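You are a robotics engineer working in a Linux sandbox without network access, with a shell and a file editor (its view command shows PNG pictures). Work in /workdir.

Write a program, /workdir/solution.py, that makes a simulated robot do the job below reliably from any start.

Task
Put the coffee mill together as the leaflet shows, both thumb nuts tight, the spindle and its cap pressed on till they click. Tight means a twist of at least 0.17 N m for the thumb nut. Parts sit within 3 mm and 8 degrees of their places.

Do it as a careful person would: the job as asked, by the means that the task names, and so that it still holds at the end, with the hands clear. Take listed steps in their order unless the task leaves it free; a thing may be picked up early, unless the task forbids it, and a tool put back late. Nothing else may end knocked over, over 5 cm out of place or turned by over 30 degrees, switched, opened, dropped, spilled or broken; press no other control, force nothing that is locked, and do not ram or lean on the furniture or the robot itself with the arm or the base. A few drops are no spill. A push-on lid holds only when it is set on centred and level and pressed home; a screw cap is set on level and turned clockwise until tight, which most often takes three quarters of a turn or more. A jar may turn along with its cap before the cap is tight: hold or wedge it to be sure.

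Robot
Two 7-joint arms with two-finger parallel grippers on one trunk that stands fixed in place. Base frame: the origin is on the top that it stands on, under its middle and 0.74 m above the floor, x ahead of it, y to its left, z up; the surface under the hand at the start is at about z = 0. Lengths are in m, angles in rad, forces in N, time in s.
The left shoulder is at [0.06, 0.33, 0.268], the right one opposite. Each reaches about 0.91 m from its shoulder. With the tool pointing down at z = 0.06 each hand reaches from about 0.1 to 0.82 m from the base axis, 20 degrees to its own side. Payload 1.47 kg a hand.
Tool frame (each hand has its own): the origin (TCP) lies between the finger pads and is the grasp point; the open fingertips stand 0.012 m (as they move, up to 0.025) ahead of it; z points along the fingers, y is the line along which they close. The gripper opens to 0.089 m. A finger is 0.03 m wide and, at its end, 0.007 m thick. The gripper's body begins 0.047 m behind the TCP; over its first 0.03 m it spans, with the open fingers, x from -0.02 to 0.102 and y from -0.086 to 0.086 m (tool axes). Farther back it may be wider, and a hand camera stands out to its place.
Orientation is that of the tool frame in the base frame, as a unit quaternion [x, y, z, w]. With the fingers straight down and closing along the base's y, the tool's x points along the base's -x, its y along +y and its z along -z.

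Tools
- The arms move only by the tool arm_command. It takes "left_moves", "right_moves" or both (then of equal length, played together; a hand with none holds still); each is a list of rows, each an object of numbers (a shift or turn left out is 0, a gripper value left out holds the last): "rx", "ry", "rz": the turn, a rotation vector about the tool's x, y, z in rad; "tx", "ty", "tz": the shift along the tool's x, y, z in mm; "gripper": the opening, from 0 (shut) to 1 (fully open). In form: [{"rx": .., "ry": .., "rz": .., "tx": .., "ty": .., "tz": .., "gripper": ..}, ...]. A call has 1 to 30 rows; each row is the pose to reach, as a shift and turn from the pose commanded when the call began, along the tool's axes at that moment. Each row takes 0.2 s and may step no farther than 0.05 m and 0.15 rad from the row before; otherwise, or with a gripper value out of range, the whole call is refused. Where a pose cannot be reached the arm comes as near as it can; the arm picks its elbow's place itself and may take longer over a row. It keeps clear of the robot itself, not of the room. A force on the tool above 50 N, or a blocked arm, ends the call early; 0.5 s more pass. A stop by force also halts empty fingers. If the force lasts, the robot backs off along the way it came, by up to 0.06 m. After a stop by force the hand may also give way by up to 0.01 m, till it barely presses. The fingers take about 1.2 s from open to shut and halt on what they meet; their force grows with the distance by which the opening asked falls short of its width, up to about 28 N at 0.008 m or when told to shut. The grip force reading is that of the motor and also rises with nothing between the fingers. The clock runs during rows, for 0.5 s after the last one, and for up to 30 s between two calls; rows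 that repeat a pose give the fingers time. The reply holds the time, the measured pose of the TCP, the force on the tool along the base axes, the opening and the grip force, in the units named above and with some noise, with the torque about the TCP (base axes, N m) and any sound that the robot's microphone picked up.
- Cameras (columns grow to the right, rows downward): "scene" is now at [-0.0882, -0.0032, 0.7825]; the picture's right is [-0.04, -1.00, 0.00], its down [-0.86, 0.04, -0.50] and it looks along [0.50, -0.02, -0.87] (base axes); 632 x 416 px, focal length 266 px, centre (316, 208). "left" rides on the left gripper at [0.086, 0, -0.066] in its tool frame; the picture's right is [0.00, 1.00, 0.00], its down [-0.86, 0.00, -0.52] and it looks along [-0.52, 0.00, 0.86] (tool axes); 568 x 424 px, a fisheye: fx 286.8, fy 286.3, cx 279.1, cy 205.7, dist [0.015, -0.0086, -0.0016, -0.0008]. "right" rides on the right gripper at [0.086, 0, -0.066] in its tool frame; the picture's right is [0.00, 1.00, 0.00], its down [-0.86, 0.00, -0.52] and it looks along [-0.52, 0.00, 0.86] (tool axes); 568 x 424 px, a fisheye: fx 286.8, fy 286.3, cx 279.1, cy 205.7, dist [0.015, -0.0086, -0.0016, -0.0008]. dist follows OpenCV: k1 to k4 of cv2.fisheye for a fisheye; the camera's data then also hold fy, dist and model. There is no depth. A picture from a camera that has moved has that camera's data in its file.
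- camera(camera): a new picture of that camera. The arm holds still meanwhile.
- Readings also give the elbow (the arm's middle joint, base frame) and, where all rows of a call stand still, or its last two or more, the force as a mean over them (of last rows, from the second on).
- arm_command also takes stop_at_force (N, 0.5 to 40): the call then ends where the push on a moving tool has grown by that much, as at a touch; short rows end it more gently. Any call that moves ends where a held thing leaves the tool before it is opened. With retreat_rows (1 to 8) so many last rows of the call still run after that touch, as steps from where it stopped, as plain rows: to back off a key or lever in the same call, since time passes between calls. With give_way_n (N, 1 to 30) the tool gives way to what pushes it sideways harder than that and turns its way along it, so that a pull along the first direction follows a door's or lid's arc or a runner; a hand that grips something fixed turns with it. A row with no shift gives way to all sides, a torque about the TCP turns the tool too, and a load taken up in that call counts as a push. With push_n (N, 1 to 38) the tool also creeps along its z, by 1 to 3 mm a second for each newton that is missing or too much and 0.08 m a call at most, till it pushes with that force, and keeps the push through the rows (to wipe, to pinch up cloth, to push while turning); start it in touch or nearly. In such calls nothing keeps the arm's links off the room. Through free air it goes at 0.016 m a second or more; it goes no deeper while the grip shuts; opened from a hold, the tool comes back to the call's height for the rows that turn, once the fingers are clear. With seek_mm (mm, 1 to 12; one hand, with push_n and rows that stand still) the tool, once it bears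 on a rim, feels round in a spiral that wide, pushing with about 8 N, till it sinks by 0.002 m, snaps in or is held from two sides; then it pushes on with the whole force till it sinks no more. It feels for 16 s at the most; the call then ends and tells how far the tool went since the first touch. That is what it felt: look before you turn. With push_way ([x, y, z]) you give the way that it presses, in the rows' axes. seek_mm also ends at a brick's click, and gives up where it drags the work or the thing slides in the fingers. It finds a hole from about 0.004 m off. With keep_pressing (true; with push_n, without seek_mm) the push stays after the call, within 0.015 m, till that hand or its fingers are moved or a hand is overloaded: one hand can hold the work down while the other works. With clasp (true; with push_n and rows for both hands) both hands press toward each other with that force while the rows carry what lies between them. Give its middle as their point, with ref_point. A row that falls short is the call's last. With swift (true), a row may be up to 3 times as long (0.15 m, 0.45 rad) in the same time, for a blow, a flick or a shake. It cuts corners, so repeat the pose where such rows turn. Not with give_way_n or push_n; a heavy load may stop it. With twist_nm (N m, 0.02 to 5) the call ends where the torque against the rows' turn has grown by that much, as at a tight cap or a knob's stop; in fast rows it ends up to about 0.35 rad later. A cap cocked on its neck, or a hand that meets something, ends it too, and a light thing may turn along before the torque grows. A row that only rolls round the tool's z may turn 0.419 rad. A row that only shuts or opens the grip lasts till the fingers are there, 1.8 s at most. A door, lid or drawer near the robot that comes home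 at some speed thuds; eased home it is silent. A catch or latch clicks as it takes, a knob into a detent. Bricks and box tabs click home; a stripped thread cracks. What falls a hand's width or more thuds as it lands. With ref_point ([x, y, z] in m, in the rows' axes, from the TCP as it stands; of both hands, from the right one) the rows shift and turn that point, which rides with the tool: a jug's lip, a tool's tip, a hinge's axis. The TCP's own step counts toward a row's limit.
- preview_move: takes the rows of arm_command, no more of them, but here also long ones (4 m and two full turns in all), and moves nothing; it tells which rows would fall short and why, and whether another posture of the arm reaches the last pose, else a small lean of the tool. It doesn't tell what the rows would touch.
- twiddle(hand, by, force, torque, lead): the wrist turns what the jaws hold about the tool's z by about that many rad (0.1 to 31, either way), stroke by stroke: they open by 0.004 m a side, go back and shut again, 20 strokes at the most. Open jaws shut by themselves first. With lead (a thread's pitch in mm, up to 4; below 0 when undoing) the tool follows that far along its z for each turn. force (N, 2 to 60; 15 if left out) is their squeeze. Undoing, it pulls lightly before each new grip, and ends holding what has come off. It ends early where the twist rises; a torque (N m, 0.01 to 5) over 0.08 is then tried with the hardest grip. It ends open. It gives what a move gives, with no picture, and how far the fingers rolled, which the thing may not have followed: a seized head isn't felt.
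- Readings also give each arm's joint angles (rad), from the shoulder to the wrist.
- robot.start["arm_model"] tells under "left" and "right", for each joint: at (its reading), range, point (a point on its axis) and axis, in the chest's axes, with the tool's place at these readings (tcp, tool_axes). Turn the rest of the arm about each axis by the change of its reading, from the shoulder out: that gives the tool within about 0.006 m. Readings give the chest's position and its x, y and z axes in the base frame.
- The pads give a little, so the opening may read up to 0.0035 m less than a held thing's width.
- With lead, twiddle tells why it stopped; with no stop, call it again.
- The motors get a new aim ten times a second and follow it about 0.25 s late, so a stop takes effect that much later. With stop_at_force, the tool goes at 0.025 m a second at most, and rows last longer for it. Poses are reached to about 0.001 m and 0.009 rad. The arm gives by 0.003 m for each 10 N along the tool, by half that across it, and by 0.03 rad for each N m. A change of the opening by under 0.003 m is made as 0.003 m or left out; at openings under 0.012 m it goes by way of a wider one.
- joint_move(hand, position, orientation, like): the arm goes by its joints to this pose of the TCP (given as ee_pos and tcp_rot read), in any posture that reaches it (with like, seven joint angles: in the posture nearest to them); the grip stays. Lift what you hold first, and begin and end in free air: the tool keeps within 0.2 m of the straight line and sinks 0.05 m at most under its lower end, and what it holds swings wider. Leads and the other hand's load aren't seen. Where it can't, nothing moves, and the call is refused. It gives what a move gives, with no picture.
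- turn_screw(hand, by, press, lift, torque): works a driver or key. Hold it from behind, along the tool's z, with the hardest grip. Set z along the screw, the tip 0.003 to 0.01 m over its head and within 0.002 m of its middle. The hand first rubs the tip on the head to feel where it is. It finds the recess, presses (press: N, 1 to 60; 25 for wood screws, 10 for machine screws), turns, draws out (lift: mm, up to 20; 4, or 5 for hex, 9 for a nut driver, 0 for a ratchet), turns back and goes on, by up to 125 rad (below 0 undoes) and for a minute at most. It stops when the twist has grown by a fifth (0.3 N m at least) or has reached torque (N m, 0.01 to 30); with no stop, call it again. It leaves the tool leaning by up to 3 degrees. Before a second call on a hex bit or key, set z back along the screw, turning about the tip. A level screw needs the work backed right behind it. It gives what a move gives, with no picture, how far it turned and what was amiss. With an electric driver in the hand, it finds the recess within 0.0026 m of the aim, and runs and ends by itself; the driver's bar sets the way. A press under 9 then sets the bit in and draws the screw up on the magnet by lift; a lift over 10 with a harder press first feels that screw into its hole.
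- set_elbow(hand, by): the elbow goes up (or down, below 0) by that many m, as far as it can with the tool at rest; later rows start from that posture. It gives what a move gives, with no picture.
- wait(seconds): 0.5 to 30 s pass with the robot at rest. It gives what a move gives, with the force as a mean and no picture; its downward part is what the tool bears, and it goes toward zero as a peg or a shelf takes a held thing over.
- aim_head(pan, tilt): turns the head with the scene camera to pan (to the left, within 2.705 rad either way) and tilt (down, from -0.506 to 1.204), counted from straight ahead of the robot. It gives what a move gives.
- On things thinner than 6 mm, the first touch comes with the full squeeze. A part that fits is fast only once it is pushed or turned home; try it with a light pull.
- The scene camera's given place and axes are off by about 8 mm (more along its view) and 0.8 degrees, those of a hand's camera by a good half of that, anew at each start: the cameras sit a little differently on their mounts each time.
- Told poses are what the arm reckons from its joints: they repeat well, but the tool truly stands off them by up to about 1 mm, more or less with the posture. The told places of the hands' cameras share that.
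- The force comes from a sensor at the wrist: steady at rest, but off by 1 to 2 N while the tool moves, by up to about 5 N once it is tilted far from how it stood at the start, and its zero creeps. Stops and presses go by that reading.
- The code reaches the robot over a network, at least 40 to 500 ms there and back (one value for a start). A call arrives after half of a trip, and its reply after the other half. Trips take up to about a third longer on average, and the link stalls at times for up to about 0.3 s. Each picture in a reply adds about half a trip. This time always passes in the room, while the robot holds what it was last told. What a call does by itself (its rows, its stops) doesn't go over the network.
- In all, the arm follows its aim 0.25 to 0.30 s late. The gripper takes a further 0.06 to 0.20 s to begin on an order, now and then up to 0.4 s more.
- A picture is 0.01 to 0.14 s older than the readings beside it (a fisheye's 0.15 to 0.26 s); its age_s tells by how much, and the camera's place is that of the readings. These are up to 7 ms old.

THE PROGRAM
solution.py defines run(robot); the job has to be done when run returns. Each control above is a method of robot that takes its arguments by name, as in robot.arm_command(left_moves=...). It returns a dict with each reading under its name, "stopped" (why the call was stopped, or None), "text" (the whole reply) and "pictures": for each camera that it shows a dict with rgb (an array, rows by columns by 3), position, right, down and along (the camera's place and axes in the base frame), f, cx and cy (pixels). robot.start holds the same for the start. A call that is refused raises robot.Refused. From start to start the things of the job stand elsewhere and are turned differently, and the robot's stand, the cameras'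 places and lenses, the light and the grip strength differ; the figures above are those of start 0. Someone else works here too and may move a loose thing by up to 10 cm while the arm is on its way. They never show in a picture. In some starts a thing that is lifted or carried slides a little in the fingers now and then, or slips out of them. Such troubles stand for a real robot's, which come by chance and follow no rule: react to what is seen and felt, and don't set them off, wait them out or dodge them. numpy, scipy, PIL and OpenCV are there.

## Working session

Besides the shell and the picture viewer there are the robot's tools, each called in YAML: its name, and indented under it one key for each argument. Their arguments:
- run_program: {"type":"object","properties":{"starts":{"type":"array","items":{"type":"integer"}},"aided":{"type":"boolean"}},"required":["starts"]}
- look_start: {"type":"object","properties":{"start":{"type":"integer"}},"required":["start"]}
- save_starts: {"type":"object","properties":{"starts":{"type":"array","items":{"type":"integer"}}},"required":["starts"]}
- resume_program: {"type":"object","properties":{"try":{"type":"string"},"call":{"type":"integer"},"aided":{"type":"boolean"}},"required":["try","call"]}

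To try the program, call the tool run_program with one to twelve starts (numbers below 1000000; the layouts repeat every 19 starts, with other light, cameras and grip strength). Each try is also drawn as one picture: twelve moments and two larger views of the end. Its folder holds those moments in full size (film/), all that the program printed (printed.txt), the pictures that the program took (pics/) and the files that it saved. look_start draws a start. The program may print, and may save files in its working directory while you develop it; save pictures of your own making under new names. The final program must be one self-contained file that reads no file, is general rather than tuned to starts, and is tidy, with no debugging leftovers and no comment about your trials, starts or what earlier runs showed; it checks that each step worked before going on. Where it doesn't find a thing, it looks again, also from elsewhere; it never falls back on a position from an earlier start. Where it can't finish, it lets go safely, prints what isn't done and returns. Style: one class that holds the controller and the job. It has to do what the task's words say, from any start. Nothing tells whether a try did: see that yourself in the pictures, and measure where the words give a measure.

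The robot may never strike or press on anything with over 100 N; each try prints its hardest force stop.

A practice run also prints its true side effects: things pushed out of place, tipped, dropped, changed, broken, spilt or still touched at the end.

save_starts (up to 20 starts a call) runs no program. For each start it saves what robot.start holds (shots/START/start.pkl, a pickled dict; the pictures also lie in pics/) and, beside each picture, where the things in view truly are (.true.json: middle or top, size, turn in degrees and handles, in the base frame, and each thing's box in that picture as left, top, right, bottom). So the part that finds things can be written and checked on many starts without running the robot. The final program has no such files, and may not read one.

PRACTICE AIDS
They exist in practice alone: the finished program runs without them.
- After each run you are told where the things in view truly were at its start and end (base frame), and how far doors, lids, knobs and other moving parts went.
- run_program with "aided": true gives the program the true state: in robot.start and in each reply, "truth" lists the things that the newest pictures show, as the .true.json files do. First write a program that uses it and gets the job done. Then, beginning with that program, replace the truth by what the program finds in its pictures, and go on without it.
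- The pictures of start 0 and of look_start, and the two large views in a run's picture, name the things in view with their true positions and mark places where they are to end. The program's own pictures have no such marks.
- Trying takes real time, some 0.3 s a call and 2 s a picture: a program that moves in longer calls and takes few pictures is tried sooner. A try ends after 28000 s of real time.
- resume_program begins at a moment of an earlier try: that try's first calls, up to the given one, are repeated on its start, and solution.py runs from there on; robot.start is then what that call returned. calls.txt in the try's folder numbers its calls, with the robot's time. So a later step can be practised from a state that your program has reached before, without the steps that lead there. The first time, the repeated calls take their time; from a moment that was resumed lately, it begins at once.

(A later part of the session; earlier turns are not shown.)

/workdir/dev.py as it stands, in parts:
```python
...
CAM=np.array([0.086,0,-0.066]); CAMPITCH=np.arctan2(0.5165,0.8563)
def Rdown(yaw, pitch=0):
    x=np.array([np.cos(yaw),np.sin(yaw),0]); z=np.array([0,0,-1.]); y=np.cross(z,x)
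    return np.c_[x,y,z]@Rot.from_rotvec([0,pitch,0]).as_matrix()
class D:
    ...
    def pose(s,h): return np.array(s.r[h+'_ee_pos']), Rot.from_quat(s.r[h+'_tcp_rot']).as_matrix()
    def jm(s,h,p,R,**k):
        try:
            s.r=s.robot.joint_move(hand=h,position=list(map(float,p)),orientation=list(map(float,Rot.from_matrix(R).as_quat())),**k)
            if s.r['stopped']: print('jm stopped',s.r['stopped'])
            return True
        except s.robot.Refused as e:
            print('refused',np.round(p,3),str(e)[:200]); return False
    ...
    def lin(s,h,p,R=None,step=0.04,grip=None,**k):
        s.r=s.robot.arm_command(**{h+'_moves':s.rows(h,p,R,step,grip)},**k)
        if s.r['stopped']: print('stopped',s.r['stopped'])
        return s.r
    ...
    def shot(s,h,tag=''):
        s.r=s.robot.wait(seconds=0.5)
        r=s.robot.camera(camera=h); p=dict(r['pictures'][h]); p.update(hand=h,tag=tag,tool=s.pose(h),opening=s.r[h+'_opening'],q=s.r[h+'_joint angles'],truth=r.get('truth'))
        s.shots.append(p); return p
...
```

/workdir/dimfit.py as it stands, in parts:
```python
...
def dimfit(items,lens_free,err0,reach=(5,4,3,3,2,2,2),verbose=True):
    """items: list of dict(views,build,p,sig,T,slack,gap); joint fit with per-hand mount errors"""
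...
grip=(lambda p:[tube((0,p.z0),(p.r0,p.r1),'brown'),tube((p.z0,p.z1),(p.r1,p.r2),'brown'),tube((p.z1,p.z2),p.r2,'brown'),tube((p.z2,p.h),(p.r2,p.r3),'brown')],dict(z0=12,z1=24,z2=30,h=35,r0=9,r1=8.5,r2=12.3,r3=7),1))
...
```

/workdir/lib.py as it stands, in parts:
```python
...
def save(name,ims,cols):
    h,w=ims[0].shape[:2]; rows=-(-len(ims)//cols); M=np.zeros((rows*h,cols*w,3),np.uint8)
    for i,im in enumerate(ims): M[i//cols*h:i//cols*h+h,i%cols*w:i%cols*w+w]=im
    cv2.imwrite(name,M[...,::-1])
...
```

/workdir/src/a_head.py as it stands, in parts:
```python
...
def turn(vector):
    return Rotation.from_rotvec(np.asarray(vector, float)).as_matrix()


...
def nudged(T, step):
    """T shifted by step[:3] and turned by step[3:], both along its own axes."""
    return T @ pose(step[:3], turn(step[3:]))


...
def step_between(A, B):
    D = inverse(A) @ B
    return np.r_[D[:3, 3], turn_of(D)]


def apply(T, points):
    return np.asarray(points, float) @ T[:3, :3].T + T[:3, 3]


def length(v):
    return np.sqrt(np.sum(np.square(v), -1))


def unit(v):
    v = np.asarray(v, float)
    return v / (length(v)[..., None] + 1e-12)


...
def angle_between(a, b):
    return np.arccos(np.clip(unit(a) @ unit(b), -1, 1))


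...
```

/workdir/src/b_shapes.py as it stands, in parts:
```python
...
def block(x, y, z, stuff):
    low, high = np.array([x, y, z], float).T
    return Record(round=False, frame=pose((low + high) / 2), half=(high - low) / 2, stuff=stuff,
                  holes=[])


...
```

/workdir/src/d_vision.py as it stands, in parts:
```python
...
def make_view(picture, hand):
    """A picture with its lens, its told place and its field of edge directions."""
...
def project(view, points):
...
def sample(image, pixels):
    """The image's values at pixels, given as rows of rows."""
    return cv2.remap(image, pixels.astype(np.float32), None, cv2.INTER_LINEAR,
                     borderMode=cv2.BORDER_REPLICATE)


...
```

View /workdir/v/p1.png

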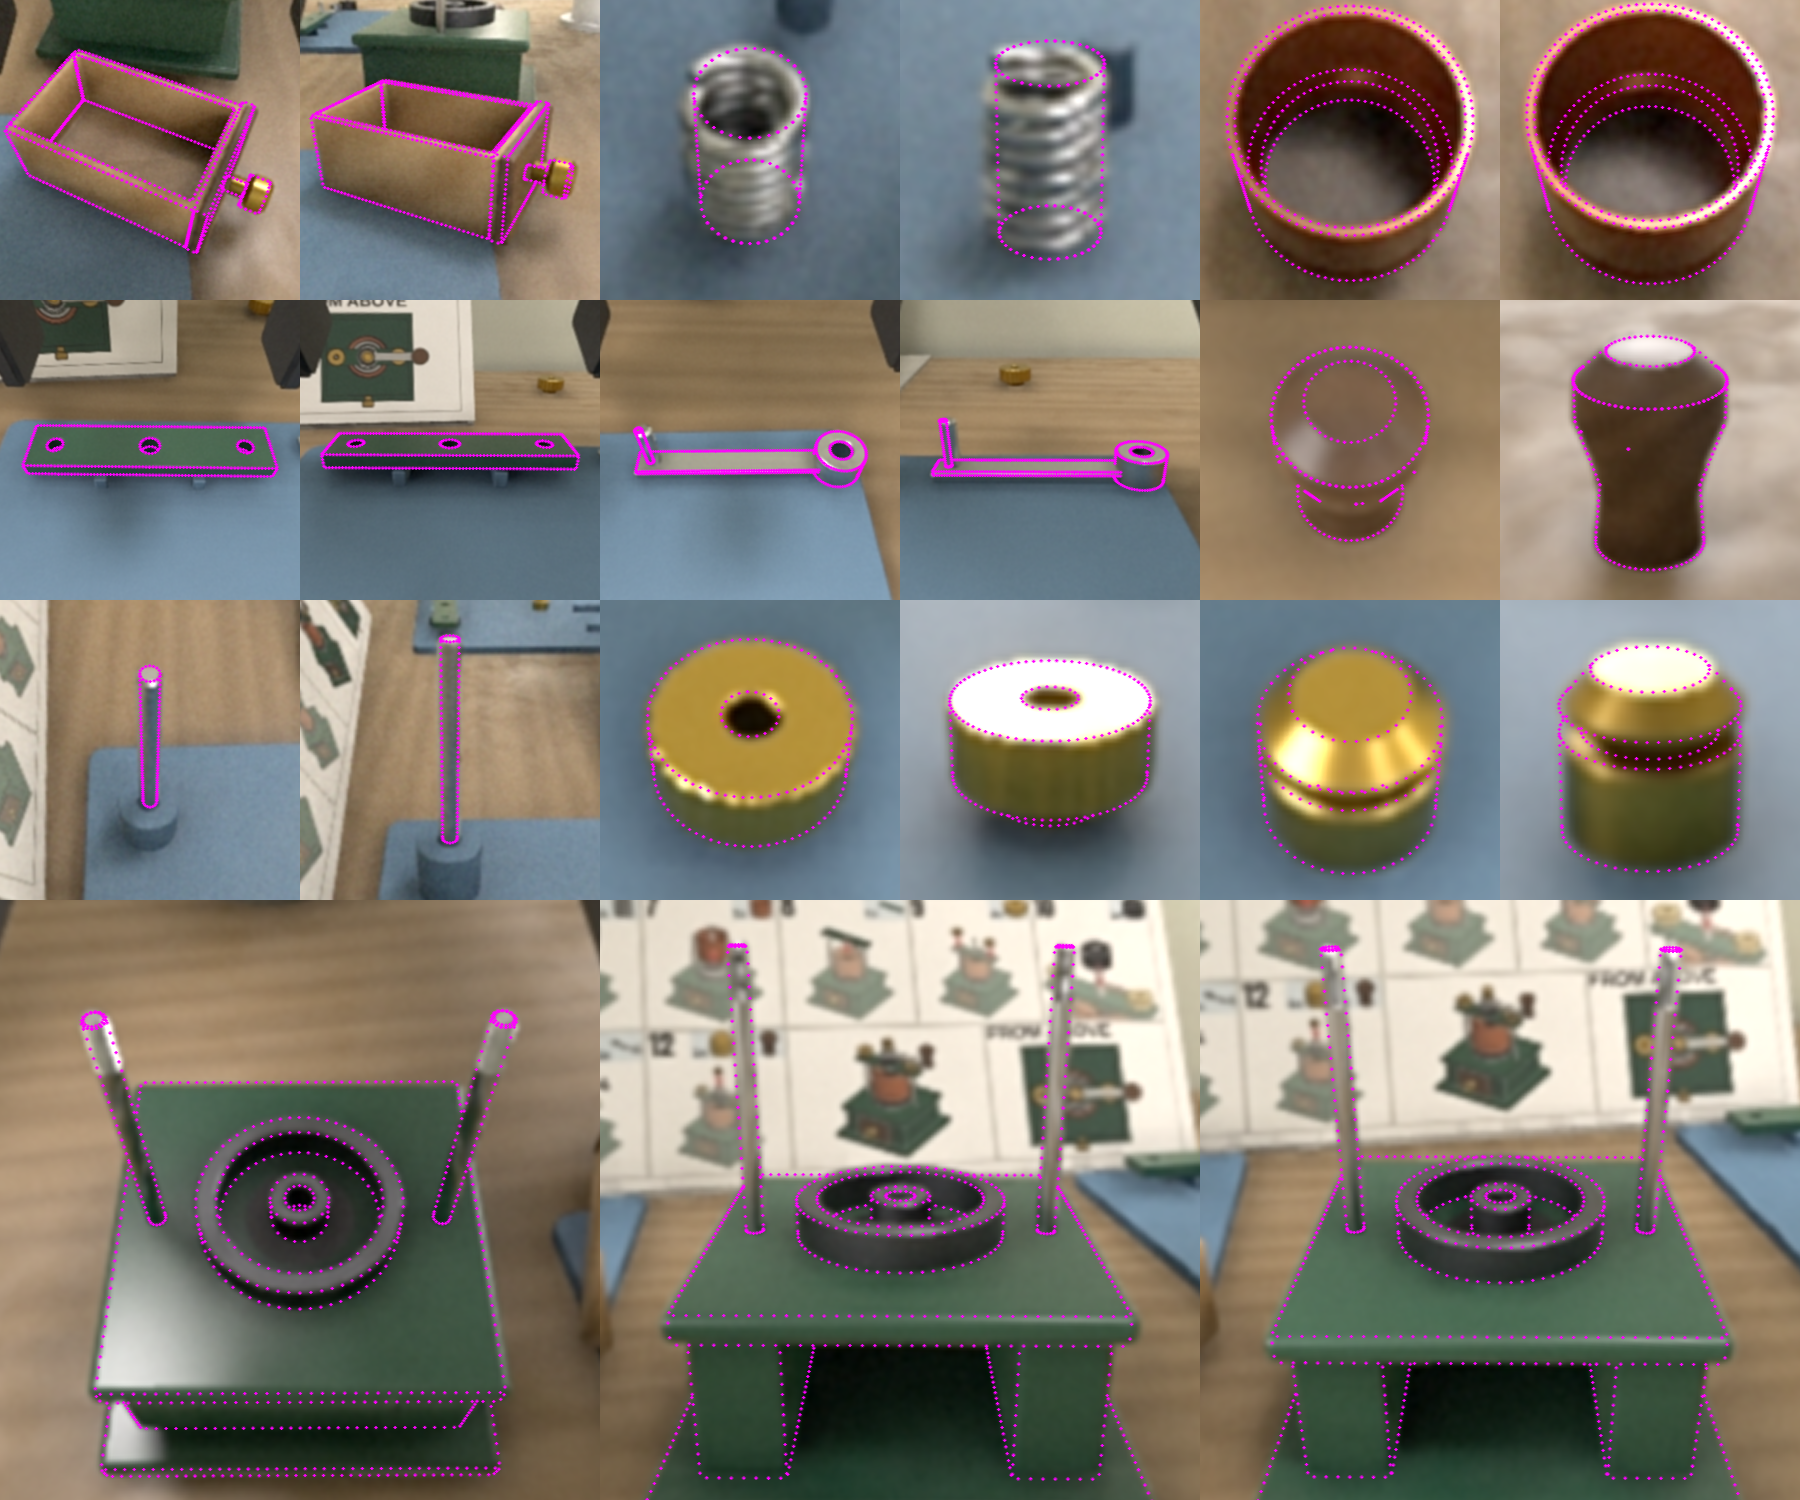

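```bash
cd /workdir
cat > solution.py <<'E'
import sys; sys.path.insert(0,'/workdir')
from dev import *
def brief(r,h): return f"t={r['time_s']} p={r[h+'_ee_pos']} F={r[h+'_ft_force']} M={r[h+'_moment']} o={r[h+'_opening']} g={r[h+'_gripper_force']} stop={r['stopped']}"
def extra(r): return [l for l in r['text'].split('\n') if not l.startswith(('left_','right_','chest','head','time_s','right joints','left joints'))]
def run(robot):
    d=D(robot); D2=np.radians
    d.jm('left',[0.33,0.06,0.25],Rdown(np.pi))
    for hd,R in (('front',Rdown(-np.pi/2+0.0)),('side',Rdown(0)),('back',Rdown(np.pi/2))):
        d.jm('left',[0.33,0.06,0.25],R)
        Rr=Rdown(-np.pi/2,CAMPITCH-D2(88)); c=np.array([0.33,-0.17,0.29])
        d.jm('right',c-Rr@CAM,Rr)
        for g in ((1,0.55,0.2) if hd!='side' else (0.3,)):
            d.grip('left',g); p=d.shot('right',hd); p['other']=d.pose('left'); p['oo']=d.r['left_opening']
            if hd=='back': d.shot('left','own')
    d.jm('right',[0.3,-0.3,0.3],Rdown(np.pi))
    d.jm('left',[0.2,0.12,0.2],Rdown(-0.5))
    d.lin('left',[0.17,0.10,0.05])
    for g in (1,0.6,0.3,0.0):
        d.grip('left',g); print(brief(d.r,'left'))
        d.lin('left',[0.17,0.10,0.032])
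        r=d.lin('left',[0.17,0.10,0.005],step=0.002,stop_at_force=3); print(g,brief(r,'left'),extra(r))
        d.r=robot.wait(seconds=0.5); print('  ',brief(d.r,'left'))
        if g==0:
            d.r=robot.arm_command(left_moves=[{}]*10,push_n=15); print(brief(d.r,'left'),extra(d.r))
            d.r=robot.wait(seconds=0.5); print('  ',brief(d.r,'left'))
        d.lin('left',[0.17,0.10,0.04]); print('  ',brief(d.r,'left'))
    for dx in (0.0003,0.0003,0.0003,-0.0003,-0.0003,-0.0003):
        p,R=d.pose('left'); d.lin('left',p+[dx,0,0]); print(dx,d.r['left_ee_pos'],d.r['left_tcp_rot'])
    # the case: grip the seat, try to lift and turn
    d.lin('left',[0.17,0.10,0.25]); d.grip('left',0.85)
    d.jm('left',[0.284,-0.033,0.22],Rdown(D2(80)))
    d.lin('left',[0.284,-0.033,0.16])
    r=d.lin('left',[0.284,-0.033,0.085],step=0.004,stop_at_force=4); print(brief(r,'left'),extra(r))
    d.grip('left',0); print(brief(d.r,'left'),extra(d.r))
    p,R=d.pose('left')
    r=d.lin('left',p+[0,0,0.008],step=0.002); print(brief(r,'left'),extra(r))
    d.r=robot.wait(seconds=0.5); print('  ',brief(d.r,'left'))
    r=d.lin('left',p+[0,0,0.008],Rdown(D2(125))); print(brief(r,'left'),extra(r))
    r=d.lin('left',p); d.grip('left',0.85); d.lin('left',p+[0,0,0.15])
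    d.save()
E
```

```text
(no output)
```

run_program:
  starts: [0]

```text
start 0: the program ran to its end; ended at 112 s after 77 calls; force stops 0; side effects: none; picture: runs/005_start0/film.png
truly, at the start (base frame, m): coffee mill case middle [0.284, -0.033, 0.072], turned -100.0 degrees; grounds box middle [0.286, 0.11, 0.027], turned -116.0 degrees; cone burr middle [0.441, 0.22, 0.02], turned 150.0 degrees; ring burr middle [0.452, 0.311, 0.02], turned 108.0 degrees; burr spring middle [0.394, 0.229, 0.019], turned -29.0 degrees; thrust washer middle [0.31, 0.2, 0.018], turned -90.0 degrees; copper hopper middle [0.18, 0.239, 0.025], turned -135.0 degrees; bridge bar middle [0.46, -0.25, 0.02], turned -90.0 degrees; grind collar middle [0.461, -0.463, 0.009], turned 127.0 degrees; crank arm middle [0.47, -0.373, 0.021], turned 89.0 degrees; crank grip middle [0.224, -0.293, 0.018], turned 90.0 degrees; mill spindle middle [0.46, 0.115, 0.063], turned -90.0 degrees; thumb nut middle [0.632, -0.347, 0.007], turned 39.0 degrees; thumb nut middle [0.35, -0.366, 0.015], turned 177.0 degrees; spindle cap middle [0.358, -0.281, 0.016], turned -89.0 degrees; blue crank board middle [0.38, -0.295, 0.01], turned -90.0 degrees
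truly, at the end (base frame, m): coffee mill case middle [0.283, -0.032, 0.072], turned -98.0 degrees; grounds box middle [0.286, 0.11, 0.027], turned -116.0 degrees; cone burr middle [0.441, 0.22, 0.02], turned 150.0 degrees; ring burr middle [0.452, 0.311, 0.02], turned 108.0 degrees; burr spring middle [0.394, 0.229, 0.019], turned -29.0 degrees; thrust washer middle [0.31, 0.2, 0.018], turned -90.0 degrees; copper hopper middle [0.18, 0.239, 0.025], turned -135.0 degrees; bridge bar middle [0.46, -0.25, 0.02], turned -90.0 degrees; grind collar middle [0.461, -0.463, 0.009], turned 127.0 degrees; crank arm middle [0.47, -0.373, 0.021], turned 89.0 degrees; crank grip middle [0.224, -0.293, 0.018], turned 90.0 degrees; mill spindle middle [0.46, 0.115, 0.063], turned -90.0 degrees; thumb nut middle [0.632, -0.347, 0.007], turned 39.0 degrees; thumb nut middle [0.35, -0.366, 0.015], turned 177.0 degrees; spindle cap middle [0.358, -0.281, 0.016], turned -89.0 degrees; blue crank board middle [0.38, -0.295, 0.01], turned -90.0 degrees
 t=69.7 p=[0.17, 0.1, 0.0249] F=[-0.1, 0.1, 0.0] M=[-0.03, -0.02, -0.01] o=0.0267 g=0.1 stop=None
   t=70.7 p=[0.1702, 0.1004, 0.0406] F=[-0.1, 0.0, -0.1] M=[-0.01, -0.02, 0.0] o=0.0267 g=0.1 stop=None
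t=72.7 p=[0.1703, 0.1004, 0.0404] F=[0.0, 0.2, -0.3] M=[-0.03, -0.01, -0.01] o=0.0 g=22.5 stop=None
stopped stopped in row 6 (left hand): the force on the tool changed by as much as was asked; the commanded pose now lies on the row's line, as far along as the tool got
0.0 t=75.6 p=[0.1699, 0.1, 0.0244] F=[-0.3, 0.2, 0.3] M=[-0.02, -0.03, 0.0] o=0.0 g=22.5 stop=stopped in row 6 (left hand): the force on the tool changed by as much as was asked; the commanded pose now lies on the row's line, as far along as the tool got ["stopped in row 6 (left hand): the force on the tool changed by as much as was asked; the commanded pose now lies on the row's line, as far along as the tool got"]
   t=76.8 p=[0.1699, 0.1, 0.0244] F=[-0.4, 0.3, 0.2] M=[-0.04, -0.04, 0.0] o=0.0 g=22.8 stop=None
t=79.6 p=[0.1699, 0.1, 0.0243] F=[-3.1, 5.2, 14.2] M=[0.06, -0.02, 0.01] o=0.0 g=22.5 stop=None []
   t=80.8 p=[0.1699, 0.1, 0.0243] F=[-3.0, 5.3, 14.2] M=[0.05, -0.02, 0.0] o=0.0 g=23.1 stop=None
   t=81.8 p=[0.1696, 0.1002, 0.0356] F=[-0.2, 0.2, -0.2] M=[-0.04, -0.03, 0.0] o=0.0 g=22.9 stop=None
0.0003 [0.1707, 0.0997, 0.0353] [0.969, -0.247, 0.0, 0.001]
0.0003 [0.1707, 0.0996, 0.0353] [0.969, -0.247, 0.0, 0.001]
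0.0003 [0.1707, 0.0996, 0.0353] [0.969, -0.247, 0.0, 0.001]
-0.0003 [0.1707, 0.0996, 0.0353] [0.969, -0.247, 0.0, 0.001]
-0.0003 [0.1707, 0.0996, 0.0353] [0.969, -0.247, 0.0, 0.001]
-0.0003 [0.1697, 0.0998, 0.0355] [0.969, -0.247, 0.0, 0.001]
t=100.0 p=[0.2836, -0.0333, 0.0847] F=[-0.1, 0.3, 0.0] M=[-0.06, -0.01, 0.01] o=0.0755 g=0.0 stop=None []
t=102.3 p=[0.2841, -0.0332, 0.085] F=[0.9, -0.6, -0.1] M=[-0.14, -0.27, 0.1] o=0.062 g=28.6 stop=None []
t=103.9 p=[0.2832, -0.0322, 0.0858] F=[4.0, -3.4, -15.4] M=[-0.13, -0.06, -0.03] o=0.062 g=28.0 stop=None []
   t=105.1 p=[0.2832, -0.0322, 0.0859] F=[3.8, -3.2, -15.2] M=[-0.15, -0.09, -0.03] o=0.062 g=27.9 stop=None
stopped stopped in row 4 (left hand): the held thing left the tool; the commanded pose is now the measured one
t=106.6 p=[0.2847, -0.0337, 0.0973] F=[-0.2, 0.6, -0.2] M=[-0.09, -0.04, 0.01] o=0.0288 g=1.3 stop=stopped in row 4 (left hand): the held thing left the tool; the commanded pose is now the measured one ['stopped in row 4 (left hand): the held thing left the tool; the commanded pose is now the measured one']
```

```bash
cd /workdir; head -22 runs/005_start0/printed.txt | grep -v ^stopped | cut -c1-130; cat > t_grip.py <<'E'
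from lib import *
S=pickle.load(open('runs/005_start0/shots.pkl','rb'))
MOUNT=pose((86.4,0,-65.9),np.c_[EY,[-.8563,0,-.5165],[-.5165,0,.8563]])
e0={'left':nudged(np.eye(4),np.r_[2,2,-1.6,np.radians([-.1,0,-.4])]),'right':nudged(np.eye(4),np.r_[.23,-5.25,2.2,np.radians([.18,.12,.92])])}
ims=[]
for s in S:
    v=make_view(s,s['hand']); v.camera=pose(1000*s['tool'][0],s['tool'][1])@MOUNT@e0[v.hand]
    if s['tag']=='own': continue
    if s['tag']=='back' and s['oo']<0.07 and s['oo']>0.03: continue
    T=pose(1000*s['other'][0],s['other'][1])
    g=np.arange(600)*0.4
    if s['tag']=='side': P=np.stack(np.broadcast_arrays((g-120)[None],0,(g-200)[:,None]),-1)
    else: P=np.stack(np.broadcast_arrays(0,(g-120)[None],(g-200)[:,None]),-1)
    im=cv2.remap(v.rgb,project(v,apply(T,P)).astype(np.float32),None,cv2.INTER_CUBIC); im=(255*np.clip(im/255,0,1)**.6).astype(np.uint8)
    for k in range(0,600,50):
        im[k,::3]=(255,0,0); im[::3,k]=(255,0,0); cv2.putText(im,str(int(k*.4-200)),(0,k),0,.4,(0,0,255)); cv2.putText(im,str(int(k*.4-120)),(k,595),0,.4,(0,0,255))
    cv2.putText(im,f"{s['tag']} {s['oo']}",(200,20),0,.6,(0,0,255))
    ims.append(im)
save('v/g.png',ims,3)
E
python3 t_grip.py
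```

```text
t=50.9 p=[0.1701, 0.0988, 0.0509] F=[0.0, 0.0, -0.1] M=[-0.01, 0.01, 0.0] o=0.0887 g=0.1 stop=None
1 t=55.0 p=[0.1702, 0.0997, 0.0124] F=[0.0, -0.1, 0.4] M=[-0.01, -0.04, 0.0] o=0.0887 g=0.2 stop=stopped in row 12 (left hand): th
   t=56.2 p=[0.1702, 0.0997, 0.0124] F=[-0.1, 0.1, 0.4] M=[-0.04, -0.04, 0.01] o=0.0887 g=0.1 stop=None
   t=57.2 p=[0.1701, 0.1001, 0.0397] F=[0.0, 0.2, -0.2] M=[-0.02, 0.01, 0.0] o=0.0887 g=0.1 stop=None
t=58.8 p=[0.1702, 0.1001, 0.0396] F=[-0.1, 0.2, 0.0] M=[-0.02, 0.0, 0.0] o=0.0535 g=0.0 stop=None
0.6 t=61.9 p=[0.1697, 0.1003, 0.0221] F=[-0.3, 0.3, 0.6] M=[-0.01, -0.01, 0.01] o=0.054 g=0.4 stop=stopped in row 7 (left hand): t
   t=63.1 p=[0.1698, 0.1002, 0.0221] F=[-0.1, 0.1, 0.3] M=[0.01, -0.01, 0.01] o=0.054 g=0.4 stop=None
   t=64.1 p=[0.1699, 0.0998, 0.0401] F=[0.1, 0.2, -0.2] M=[-0.03, 0.0, 0.0] o=0.0535 g=0.1 stop=None
t=65.7 p=[0.1699, 0.0999, 0.0399] F=[0.1, 0.2, -0.2] M=[-0.04, 0.01, 0.0] o=0.0267 g=0.0 stop=None
0.3 t=68.5 p=[0.17, 0.1003, 0.025] F=[0.0, 0.0, 0.1] M=[0.0, 0.0, -0.01] o=0.0267 g=0.0 stop=stopped in row 6 (left hand): the for
   t=69.7 p=[0.17, 0.1, 0.0249] F=[-0.1, 0.1, 0.0] M=[-0.03, -0.02, -0.01] o=0.0267 g=0.1 stop=None
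   t=70.7 p=[0.1702, 0.1004, 0.0406] F=[-0.1, 0.0, -0.1] M=[-0.01, -0.02, 0.0] o=0.0267 g=0.1 stop=None
t=72.7 p=[0.1703, 0.1004, 0.0404] F=[0.0, 0.2, -0.3] M=[-0.03, -0.01, -0.01] o=0.0 g=22.5 stop=None
0.0 t=75.6 p=[0.1699, 0.1, 0.0244] F=[-0.3, 0.2, 0.3] M=[-0.02, -0.03, 0.0] o=0.0 g=22.5 stop=stopped in row 6 (left hand): the fo
   t=76.8 p=[0.1699, 0.1, 0.0244] F=[-0.4, 0.3, 0.2] M=[-0.04, -0.04, 0.0] o=0.0 g=22.8 stop=None
t=79.6 p=[0.1699, 0.1, 0.0243] F=[-3.1, 5.2, 14.2] M=[0.06, -0.02, 0.01] o=0.0 g=22.5 stop=None []
   t=80.8 p=[0.1699, 0.1, 0.0243] F=[-3.0, 5.3, 14.2] M=[0.05, -0.02, 0.0] o=0.0 g=23.1 stop=None
   t=81.8 p=[0.1696, 0.1002, 0.0356] F=[-0.2, 0.2, -0.2] M=[-0.04, -0.03, 0.0] o=0.0 g=22.9 stop=None
```

View /workdir/v/g.png

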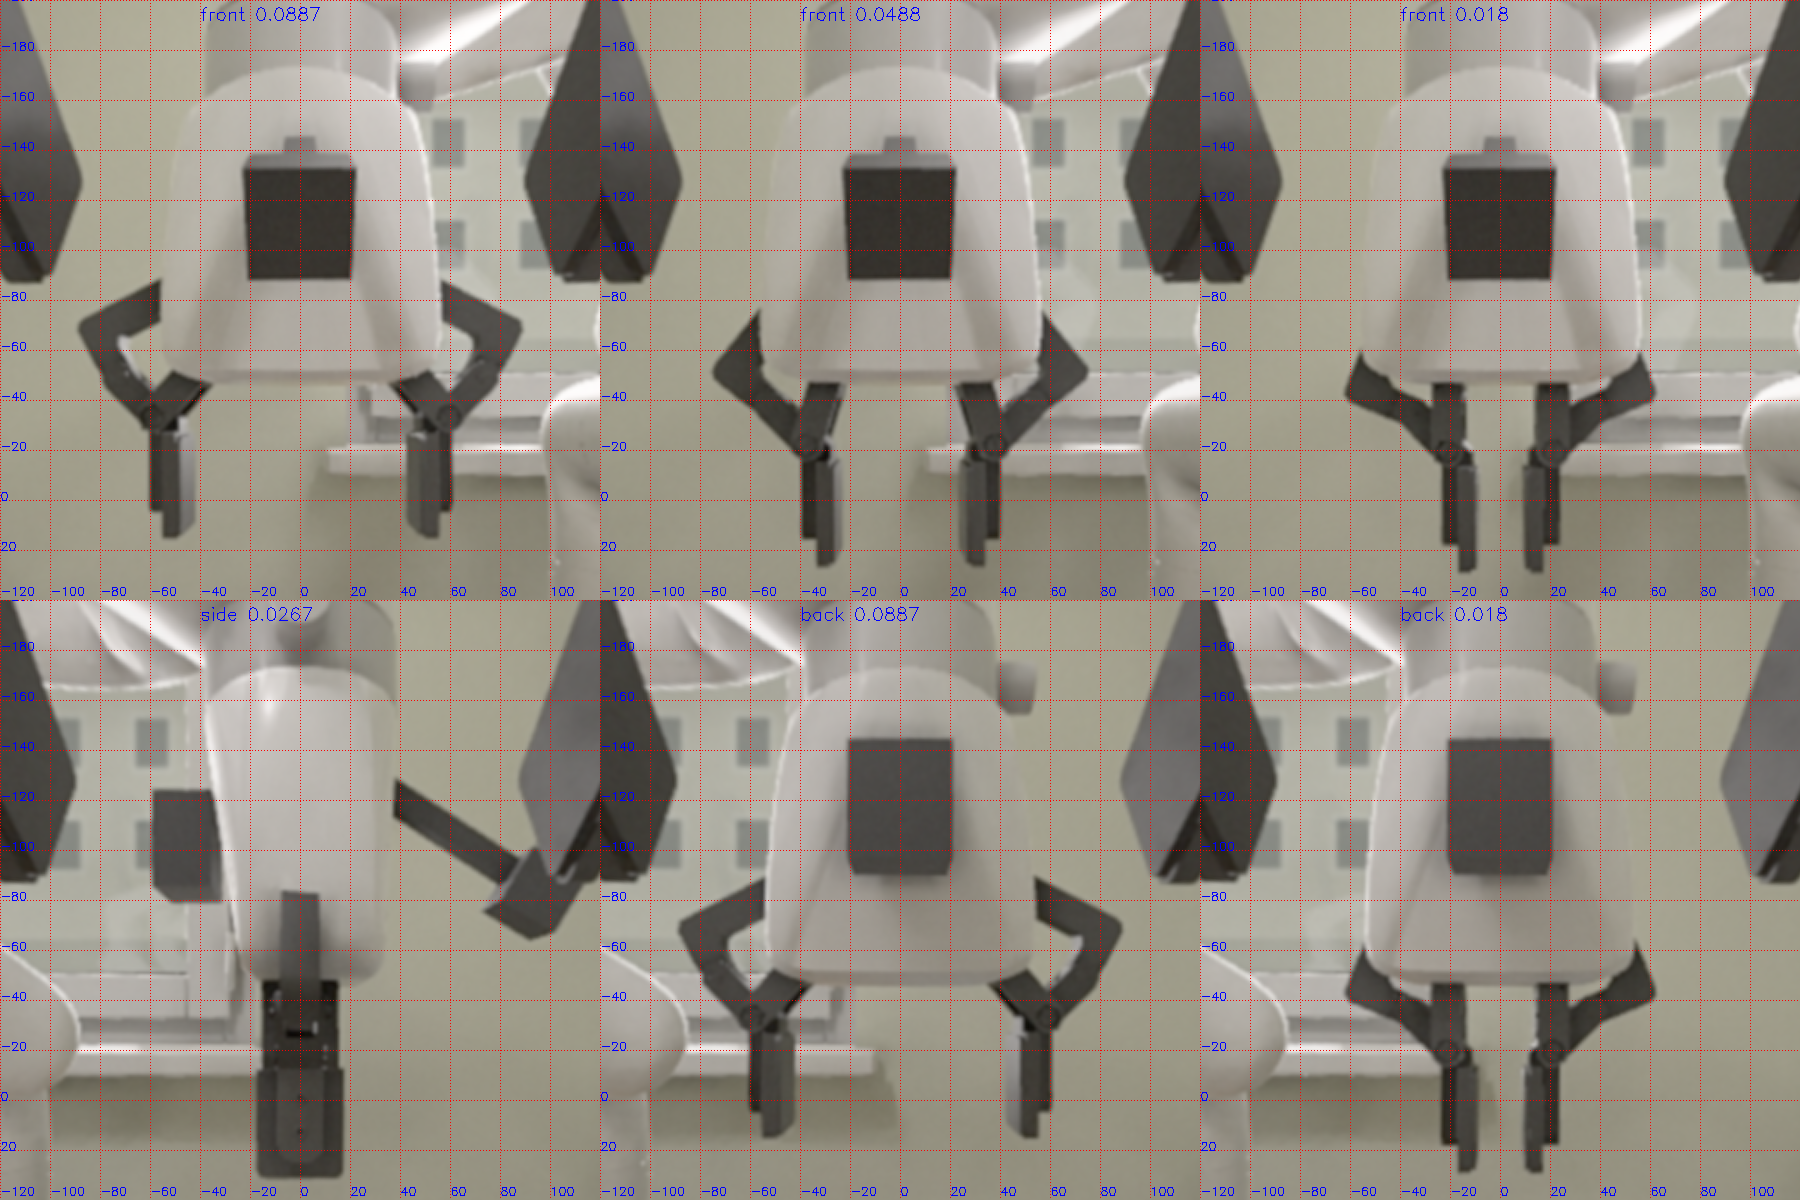

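View /workdir/runs/005_start0/film.png

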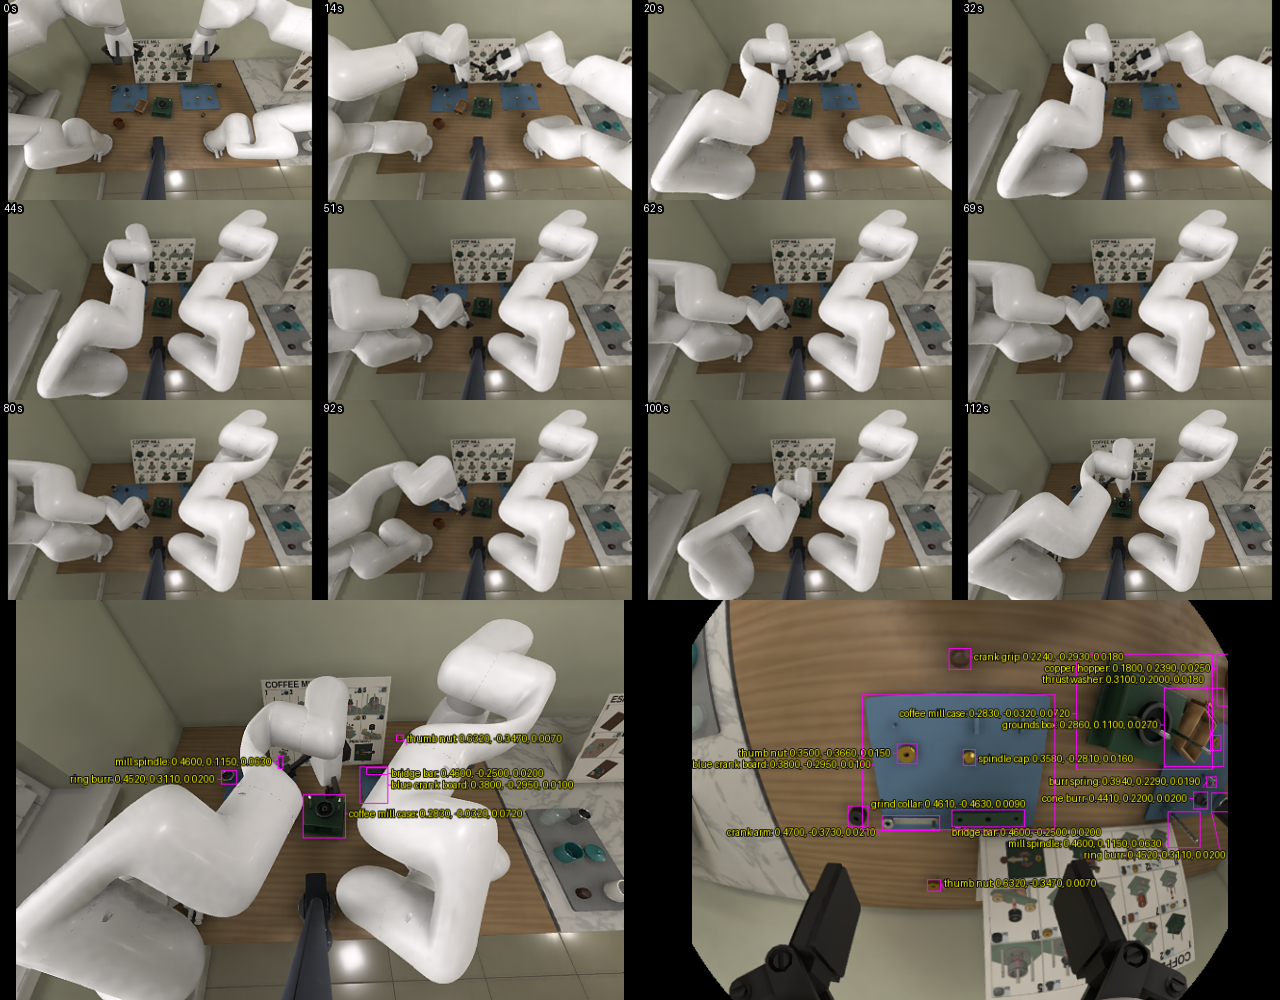

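```bash
cd /workdir
cat > src/e_arm.py <<'E'
# ---------------------------------------------------------------- the robot's own body

HANDS = ("left", "right")
SIDE = {"left": 1, "right": -1}
UPPER_ARM, FOREARM, WRIST = np.array([[52.5, 0, 293], [-77.5, 0, 342.5], [-76, 0, 247]])
JOINT_LOW = np.array([-3.05, -2.02, -3.05, -0.05, -3.05, -1.65, -3.05])
JOINT_HIGH = np.array([3.05, 2.05, 3.05, 3.15, 3.05, 3.10, 3.05])
FLANGE = turn(EZ * np.pi / 4)
MOUNT = pose((86.4, 0, -65.9), turn(-0.5428 * EY) @ turn(EZ * np.pi / 2))
WIDEST = 88.7


def shoulder(hand):
    return np.array([60.0, 330.0 * SIDE[hand], 268.0])


def joint_signs(hand):
    return np.array([-SIDE[hand], 1, -SIDE[hand], 1, -SIDE[hand], 1, -SIDE[hand]])


def turns(axis, angles):
    return Rotation.from_rotvec(np.outer(angles, axis)).as_matrix()


def arm_frames(hand, joints):
    """For rows of joint angles: the tool's poses, and balls (middle, radius) that fill the arm."""
    q = np.atleast_2d(joints) * joint_signs(hand)
    upper = turns(EZ, q[:, 0]) @ turns(EY, q[:, 1]) @ turns(EZ, q[:, 2])
    fore = upper @ turns(EY, q[:, 3])
    last = fore @ turns(EZ, q[:, 4]) @ turns(EY, q[:, 5])
    start = shoulder(hand)
    elbow = start + upper @ UPPER_ARM
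    wrist = elbow + fore @ FOREARM
    tools = np.tile(np.eye(4), (len(q), 1, 1))
    tools[:, :3, :3] = last @ turns(EZ, q[:, 6]) @ FLANGE
    tools[:, :3, 3] = wrist + last @ WRIST
    balls = [(start + upper @ [0, 0, 220], 70), (elbow, 75), (elbow + fore @ [-70, 0, 70], 65),
             (elbow + fore @ [-77, 0, 160], 55), (elbow + fore @ [-77, 0, 250], 55), (wrist, 55),
             (wrist + last @ [-76, 0, -20], 50), (wrist + last @ [-76, 0, 50], 48)]
    return tools, np.stack([b for b, _ in balls], 1), np.array([r for _, r in balls])


def postures(hand, T):
    """All joint angles that put the tool at T, for the last joint in small steps."""
    q7 = np.tile(np.arange(-2.9, 2.91, 0.05), 2)
    branch = np.repeat([1, -1], len(q7) // 2)
    last = T[:3, :3] @ FLANGE.T @ turns(EZ, -q7)
    to_wrist = T[:3, 3] - last @ WRIST - shoulder(hand)
    a, b = length(UPPER_ARM), length(FOREARM)
    bend = (length(to_wrist) ** 2 - a * a - b * b) / (2 * a * b)
    q4 = np.arccos(np.clip(bend, -1, 1)) + angle_between(UPPER_ARM, FOREARM)
    elbow = turns(EY, q4)
    u1 = unit(UPPER_ARM + elbow @ FOREARM)
    u3 = np.cross(u1, EY)
    way, pin = unit(to_wrist), last[:, :, 1]
    shared = (way * pin).sum(1)
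    e1 = pin - shared[:, None] * way
    swivel = -shared * (elbow[:, :, 2] * u1).sum(1) / ((elbow[:, :, 2] * u3).sum(1) * length(e1) + 1e-12)
    psi = branch * np.arccos(np.clip(swivel, -1, 1))
    n = np.cos(psi)[:, None] * unit(e1) + np.sin(psi)[:, None] * np.cross(way, unit(e1))
    upper = np.stack([way, np.cross(n, way), n], 2) @ np.stack([u1, 0 * u1 + EY, u3], 1)
    rest = (upper @ elbow).transpose(0, 2, 1) @ last
    q = np.c_[np.arctan2(upper[:, 1, 2], upper[:, 0, 2]), np.arccos(np.clip(upper[:, 2, 2], -1, 1)),
              np.arctan2(upper[:, 2, 1], -upper[:, 2, 0]), q4, np.arctan2(-rest[:, 0, 1], rest[:, 1, 1]),
              np.arctan2(-rest[:, 2, 0], rest[:, 2, 2]), q7]
    q = q[(np.abs(bend) < 0.97) & (np.abs(swivel) < 1)]
    other = q * [1, -1, 1, 1, 1, 1, 1] - np.pi * np.sign(q) * [1, 0, 1, 0, 0, 0, 0]
    q = np.r_[q, other] * joint_signs(hand)
    return q[np.all((q > JOINT_LOW + 0.1) & (q < JOINT_HIGH - 0.1), 1)]


def tip_reach(opening):
    """How far the fingertips stand ahead of the TCP."""
    return np.sqrt(55 ** 2 - (opening / 2 - 9) ** 2) - 29.9


@lru_cache(None)
def gripper(opening):
    """The hand's solids in the tool frame, at an opening in whole millimetres."""
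    tip, y = tip_reach(opening), opening / 2
    solids = [block((-21, 29), (-54, 54), (-80, -47), "hand"),
              block((-38, 38), (-52, 52), (-165, -80), "hand"),
              block((-60, -30), (-20, 20), (-126, -79), "hand"),
              block((72, 112), (-17, 17), (-104, -62), "hand"),
              block((30, 80), (-7, 7), (-130, -88), "hand")]
    knuckle = 56 + 0.36 * opening
    for s in (-1, 1):
        solids += [block((-15, 15), sorted((s * y, s * (y + 7))), (tip - 11, tip), "finger"),
                   block((-15, 15), sorted((s * y, s * (y + 13.5))), (tip - 39, tip - 10), "finger"),
                   block((-16, 16), sorted((s * (y + 4), s * (y + 20))), (tip - 66, tip - 39), "finger"),
                   block((-8, 8), sorted((s * (y + 18), s * (y + 36))), (tip - 75, tip - 48), "finger"),
                   block((-8, 8), sorted((s * (y + 30), s * (knuckle + 2))), (tip - 95, tip - 59), "finger")]
    return solids


E
cat > t_ik.py <<'E'
from lib import *
for s in (0,1,5):
    d=pickle.load(open(f'shots/{s}/start.pkl','rb'))
    for h in HANDS:
        T=arm_frames(h,d[h+'_joint angles'])[0][0]; M=pose(1000*np.array(d[h+'_ee_pos']),Rotation.from_quat(d[h+'_tcp_rot']).as_matrix())
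        t0=time.time(); Q=postures(h,M); dt=time.time()-t0
        E=arm_frames(h,Q)[0]
        print(h,step_between(M,T)*[1,1,1,57,57,57],len(Q),np.abs(E-M).max(),Q[np.argmin(length(Q-d[h+'_joint angles']))],dt)
print(MOUNT)
d=pickle.load(open('shots/0/start.pkl','rb')); p=d['pictures']['scene']
def g(u,v,z=0):
    r=p['right']*(u-p['cx'])/p['f']+p['down']*(v-p['cy'])/p['f']+p['along']; return p['position']+r*(z-p['position'][2])/r[2]
print([g(*x) for x in ((173,132),(101,361),(466,124),(590,345),(313,284),(295,320),(330,320))])
ims=[]
for s in range(0,19):
    d=pickle.load(open(f'shots/{s}/start.pkl','rb')); v=make_view(d['pictures']['scene'],None); v.camera=v.told
    X=np.stack(np.broadcast_arrays((900-np.arange(300)*4.)[:,None],(900-np.arange(400)*4.)[None],0),-1)
    im=sample(v.rgb,project(v,X)).astype(np.uint8)
    for k in range(0,400,25): im[::4,k]=(255,0,0)
    for k in range(0,300,25): im[k,::4]=(255,0,0)
    ims.append(im)
save('v/room.png',ims[:12],4)
E
python3 t_ik.py
```

```text
left [  -0.37    0.29    0.65   -0.02   -0.07 -134.3 ] 126 9.149516699835658e-10 [ 0.4  -0.39  0.12  2.05  0.05  1.48  1.3 ] 0.001079559326171875
right [   0.41    0.      0.78   -0.1     0.08 -134.28] 126 1.0019789442594629e-09 [ 0.98 -0.45 -0.53  2.15 -0.23  1.39 -0.25] 0.0009407997131347656
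left [   0.12   -0.12    0.48   -0.08    0.02 -134.23] 122 8.711822374607436e-10 [-0.27 -0.41 -0.25  2.09 -0.1   1.45  0.3 ] 0.0007615089416503906
right [  -0.46   -0.33   -0.12    0.03   -0.04 -134.26] 79 1.9664980754896533e-09 [ 0.55  0.19  0.18  1.71 -0.04  1.25 -0.05] 0.0008378028869628906
left [   0.21   -0.25   -0.3     0.12   -0.03 -134.19] 131 9.838174719334347e-10 [ 0.43 -0.41  0.1   2.1   0.04  1.44  1.3 ] 0.0008957386016845703
right [  -0.4     0.11   -0.06    0.02   -0.15 -134.27] 102 1.4648549040430225e-09 [ 1.18 -0.25 -0.65  2.06 -0.16  1.29 -0.2 ] 0.0008502006530761719
[[  0.    -0.86  -0.52  86.4 ]
 [  1.     0.     0.     0.  ]
 [  0.    -0.52   0.86 -65.9 ]
 [  0.     0.     0.     1.  ]]
[array([0.75, 0.54, 0.  ]), array([-0.06,  0.54,  0.  ]), array([ 0.74, -0.66,  0.  ]), array([-0.08, -0.72,  0.  ]), array([ 0.11, -0.  ,  0.  ]), array([0.01, 0.05, 0.  ]), array([ 0.01, -0.05,  0.  ])]
```

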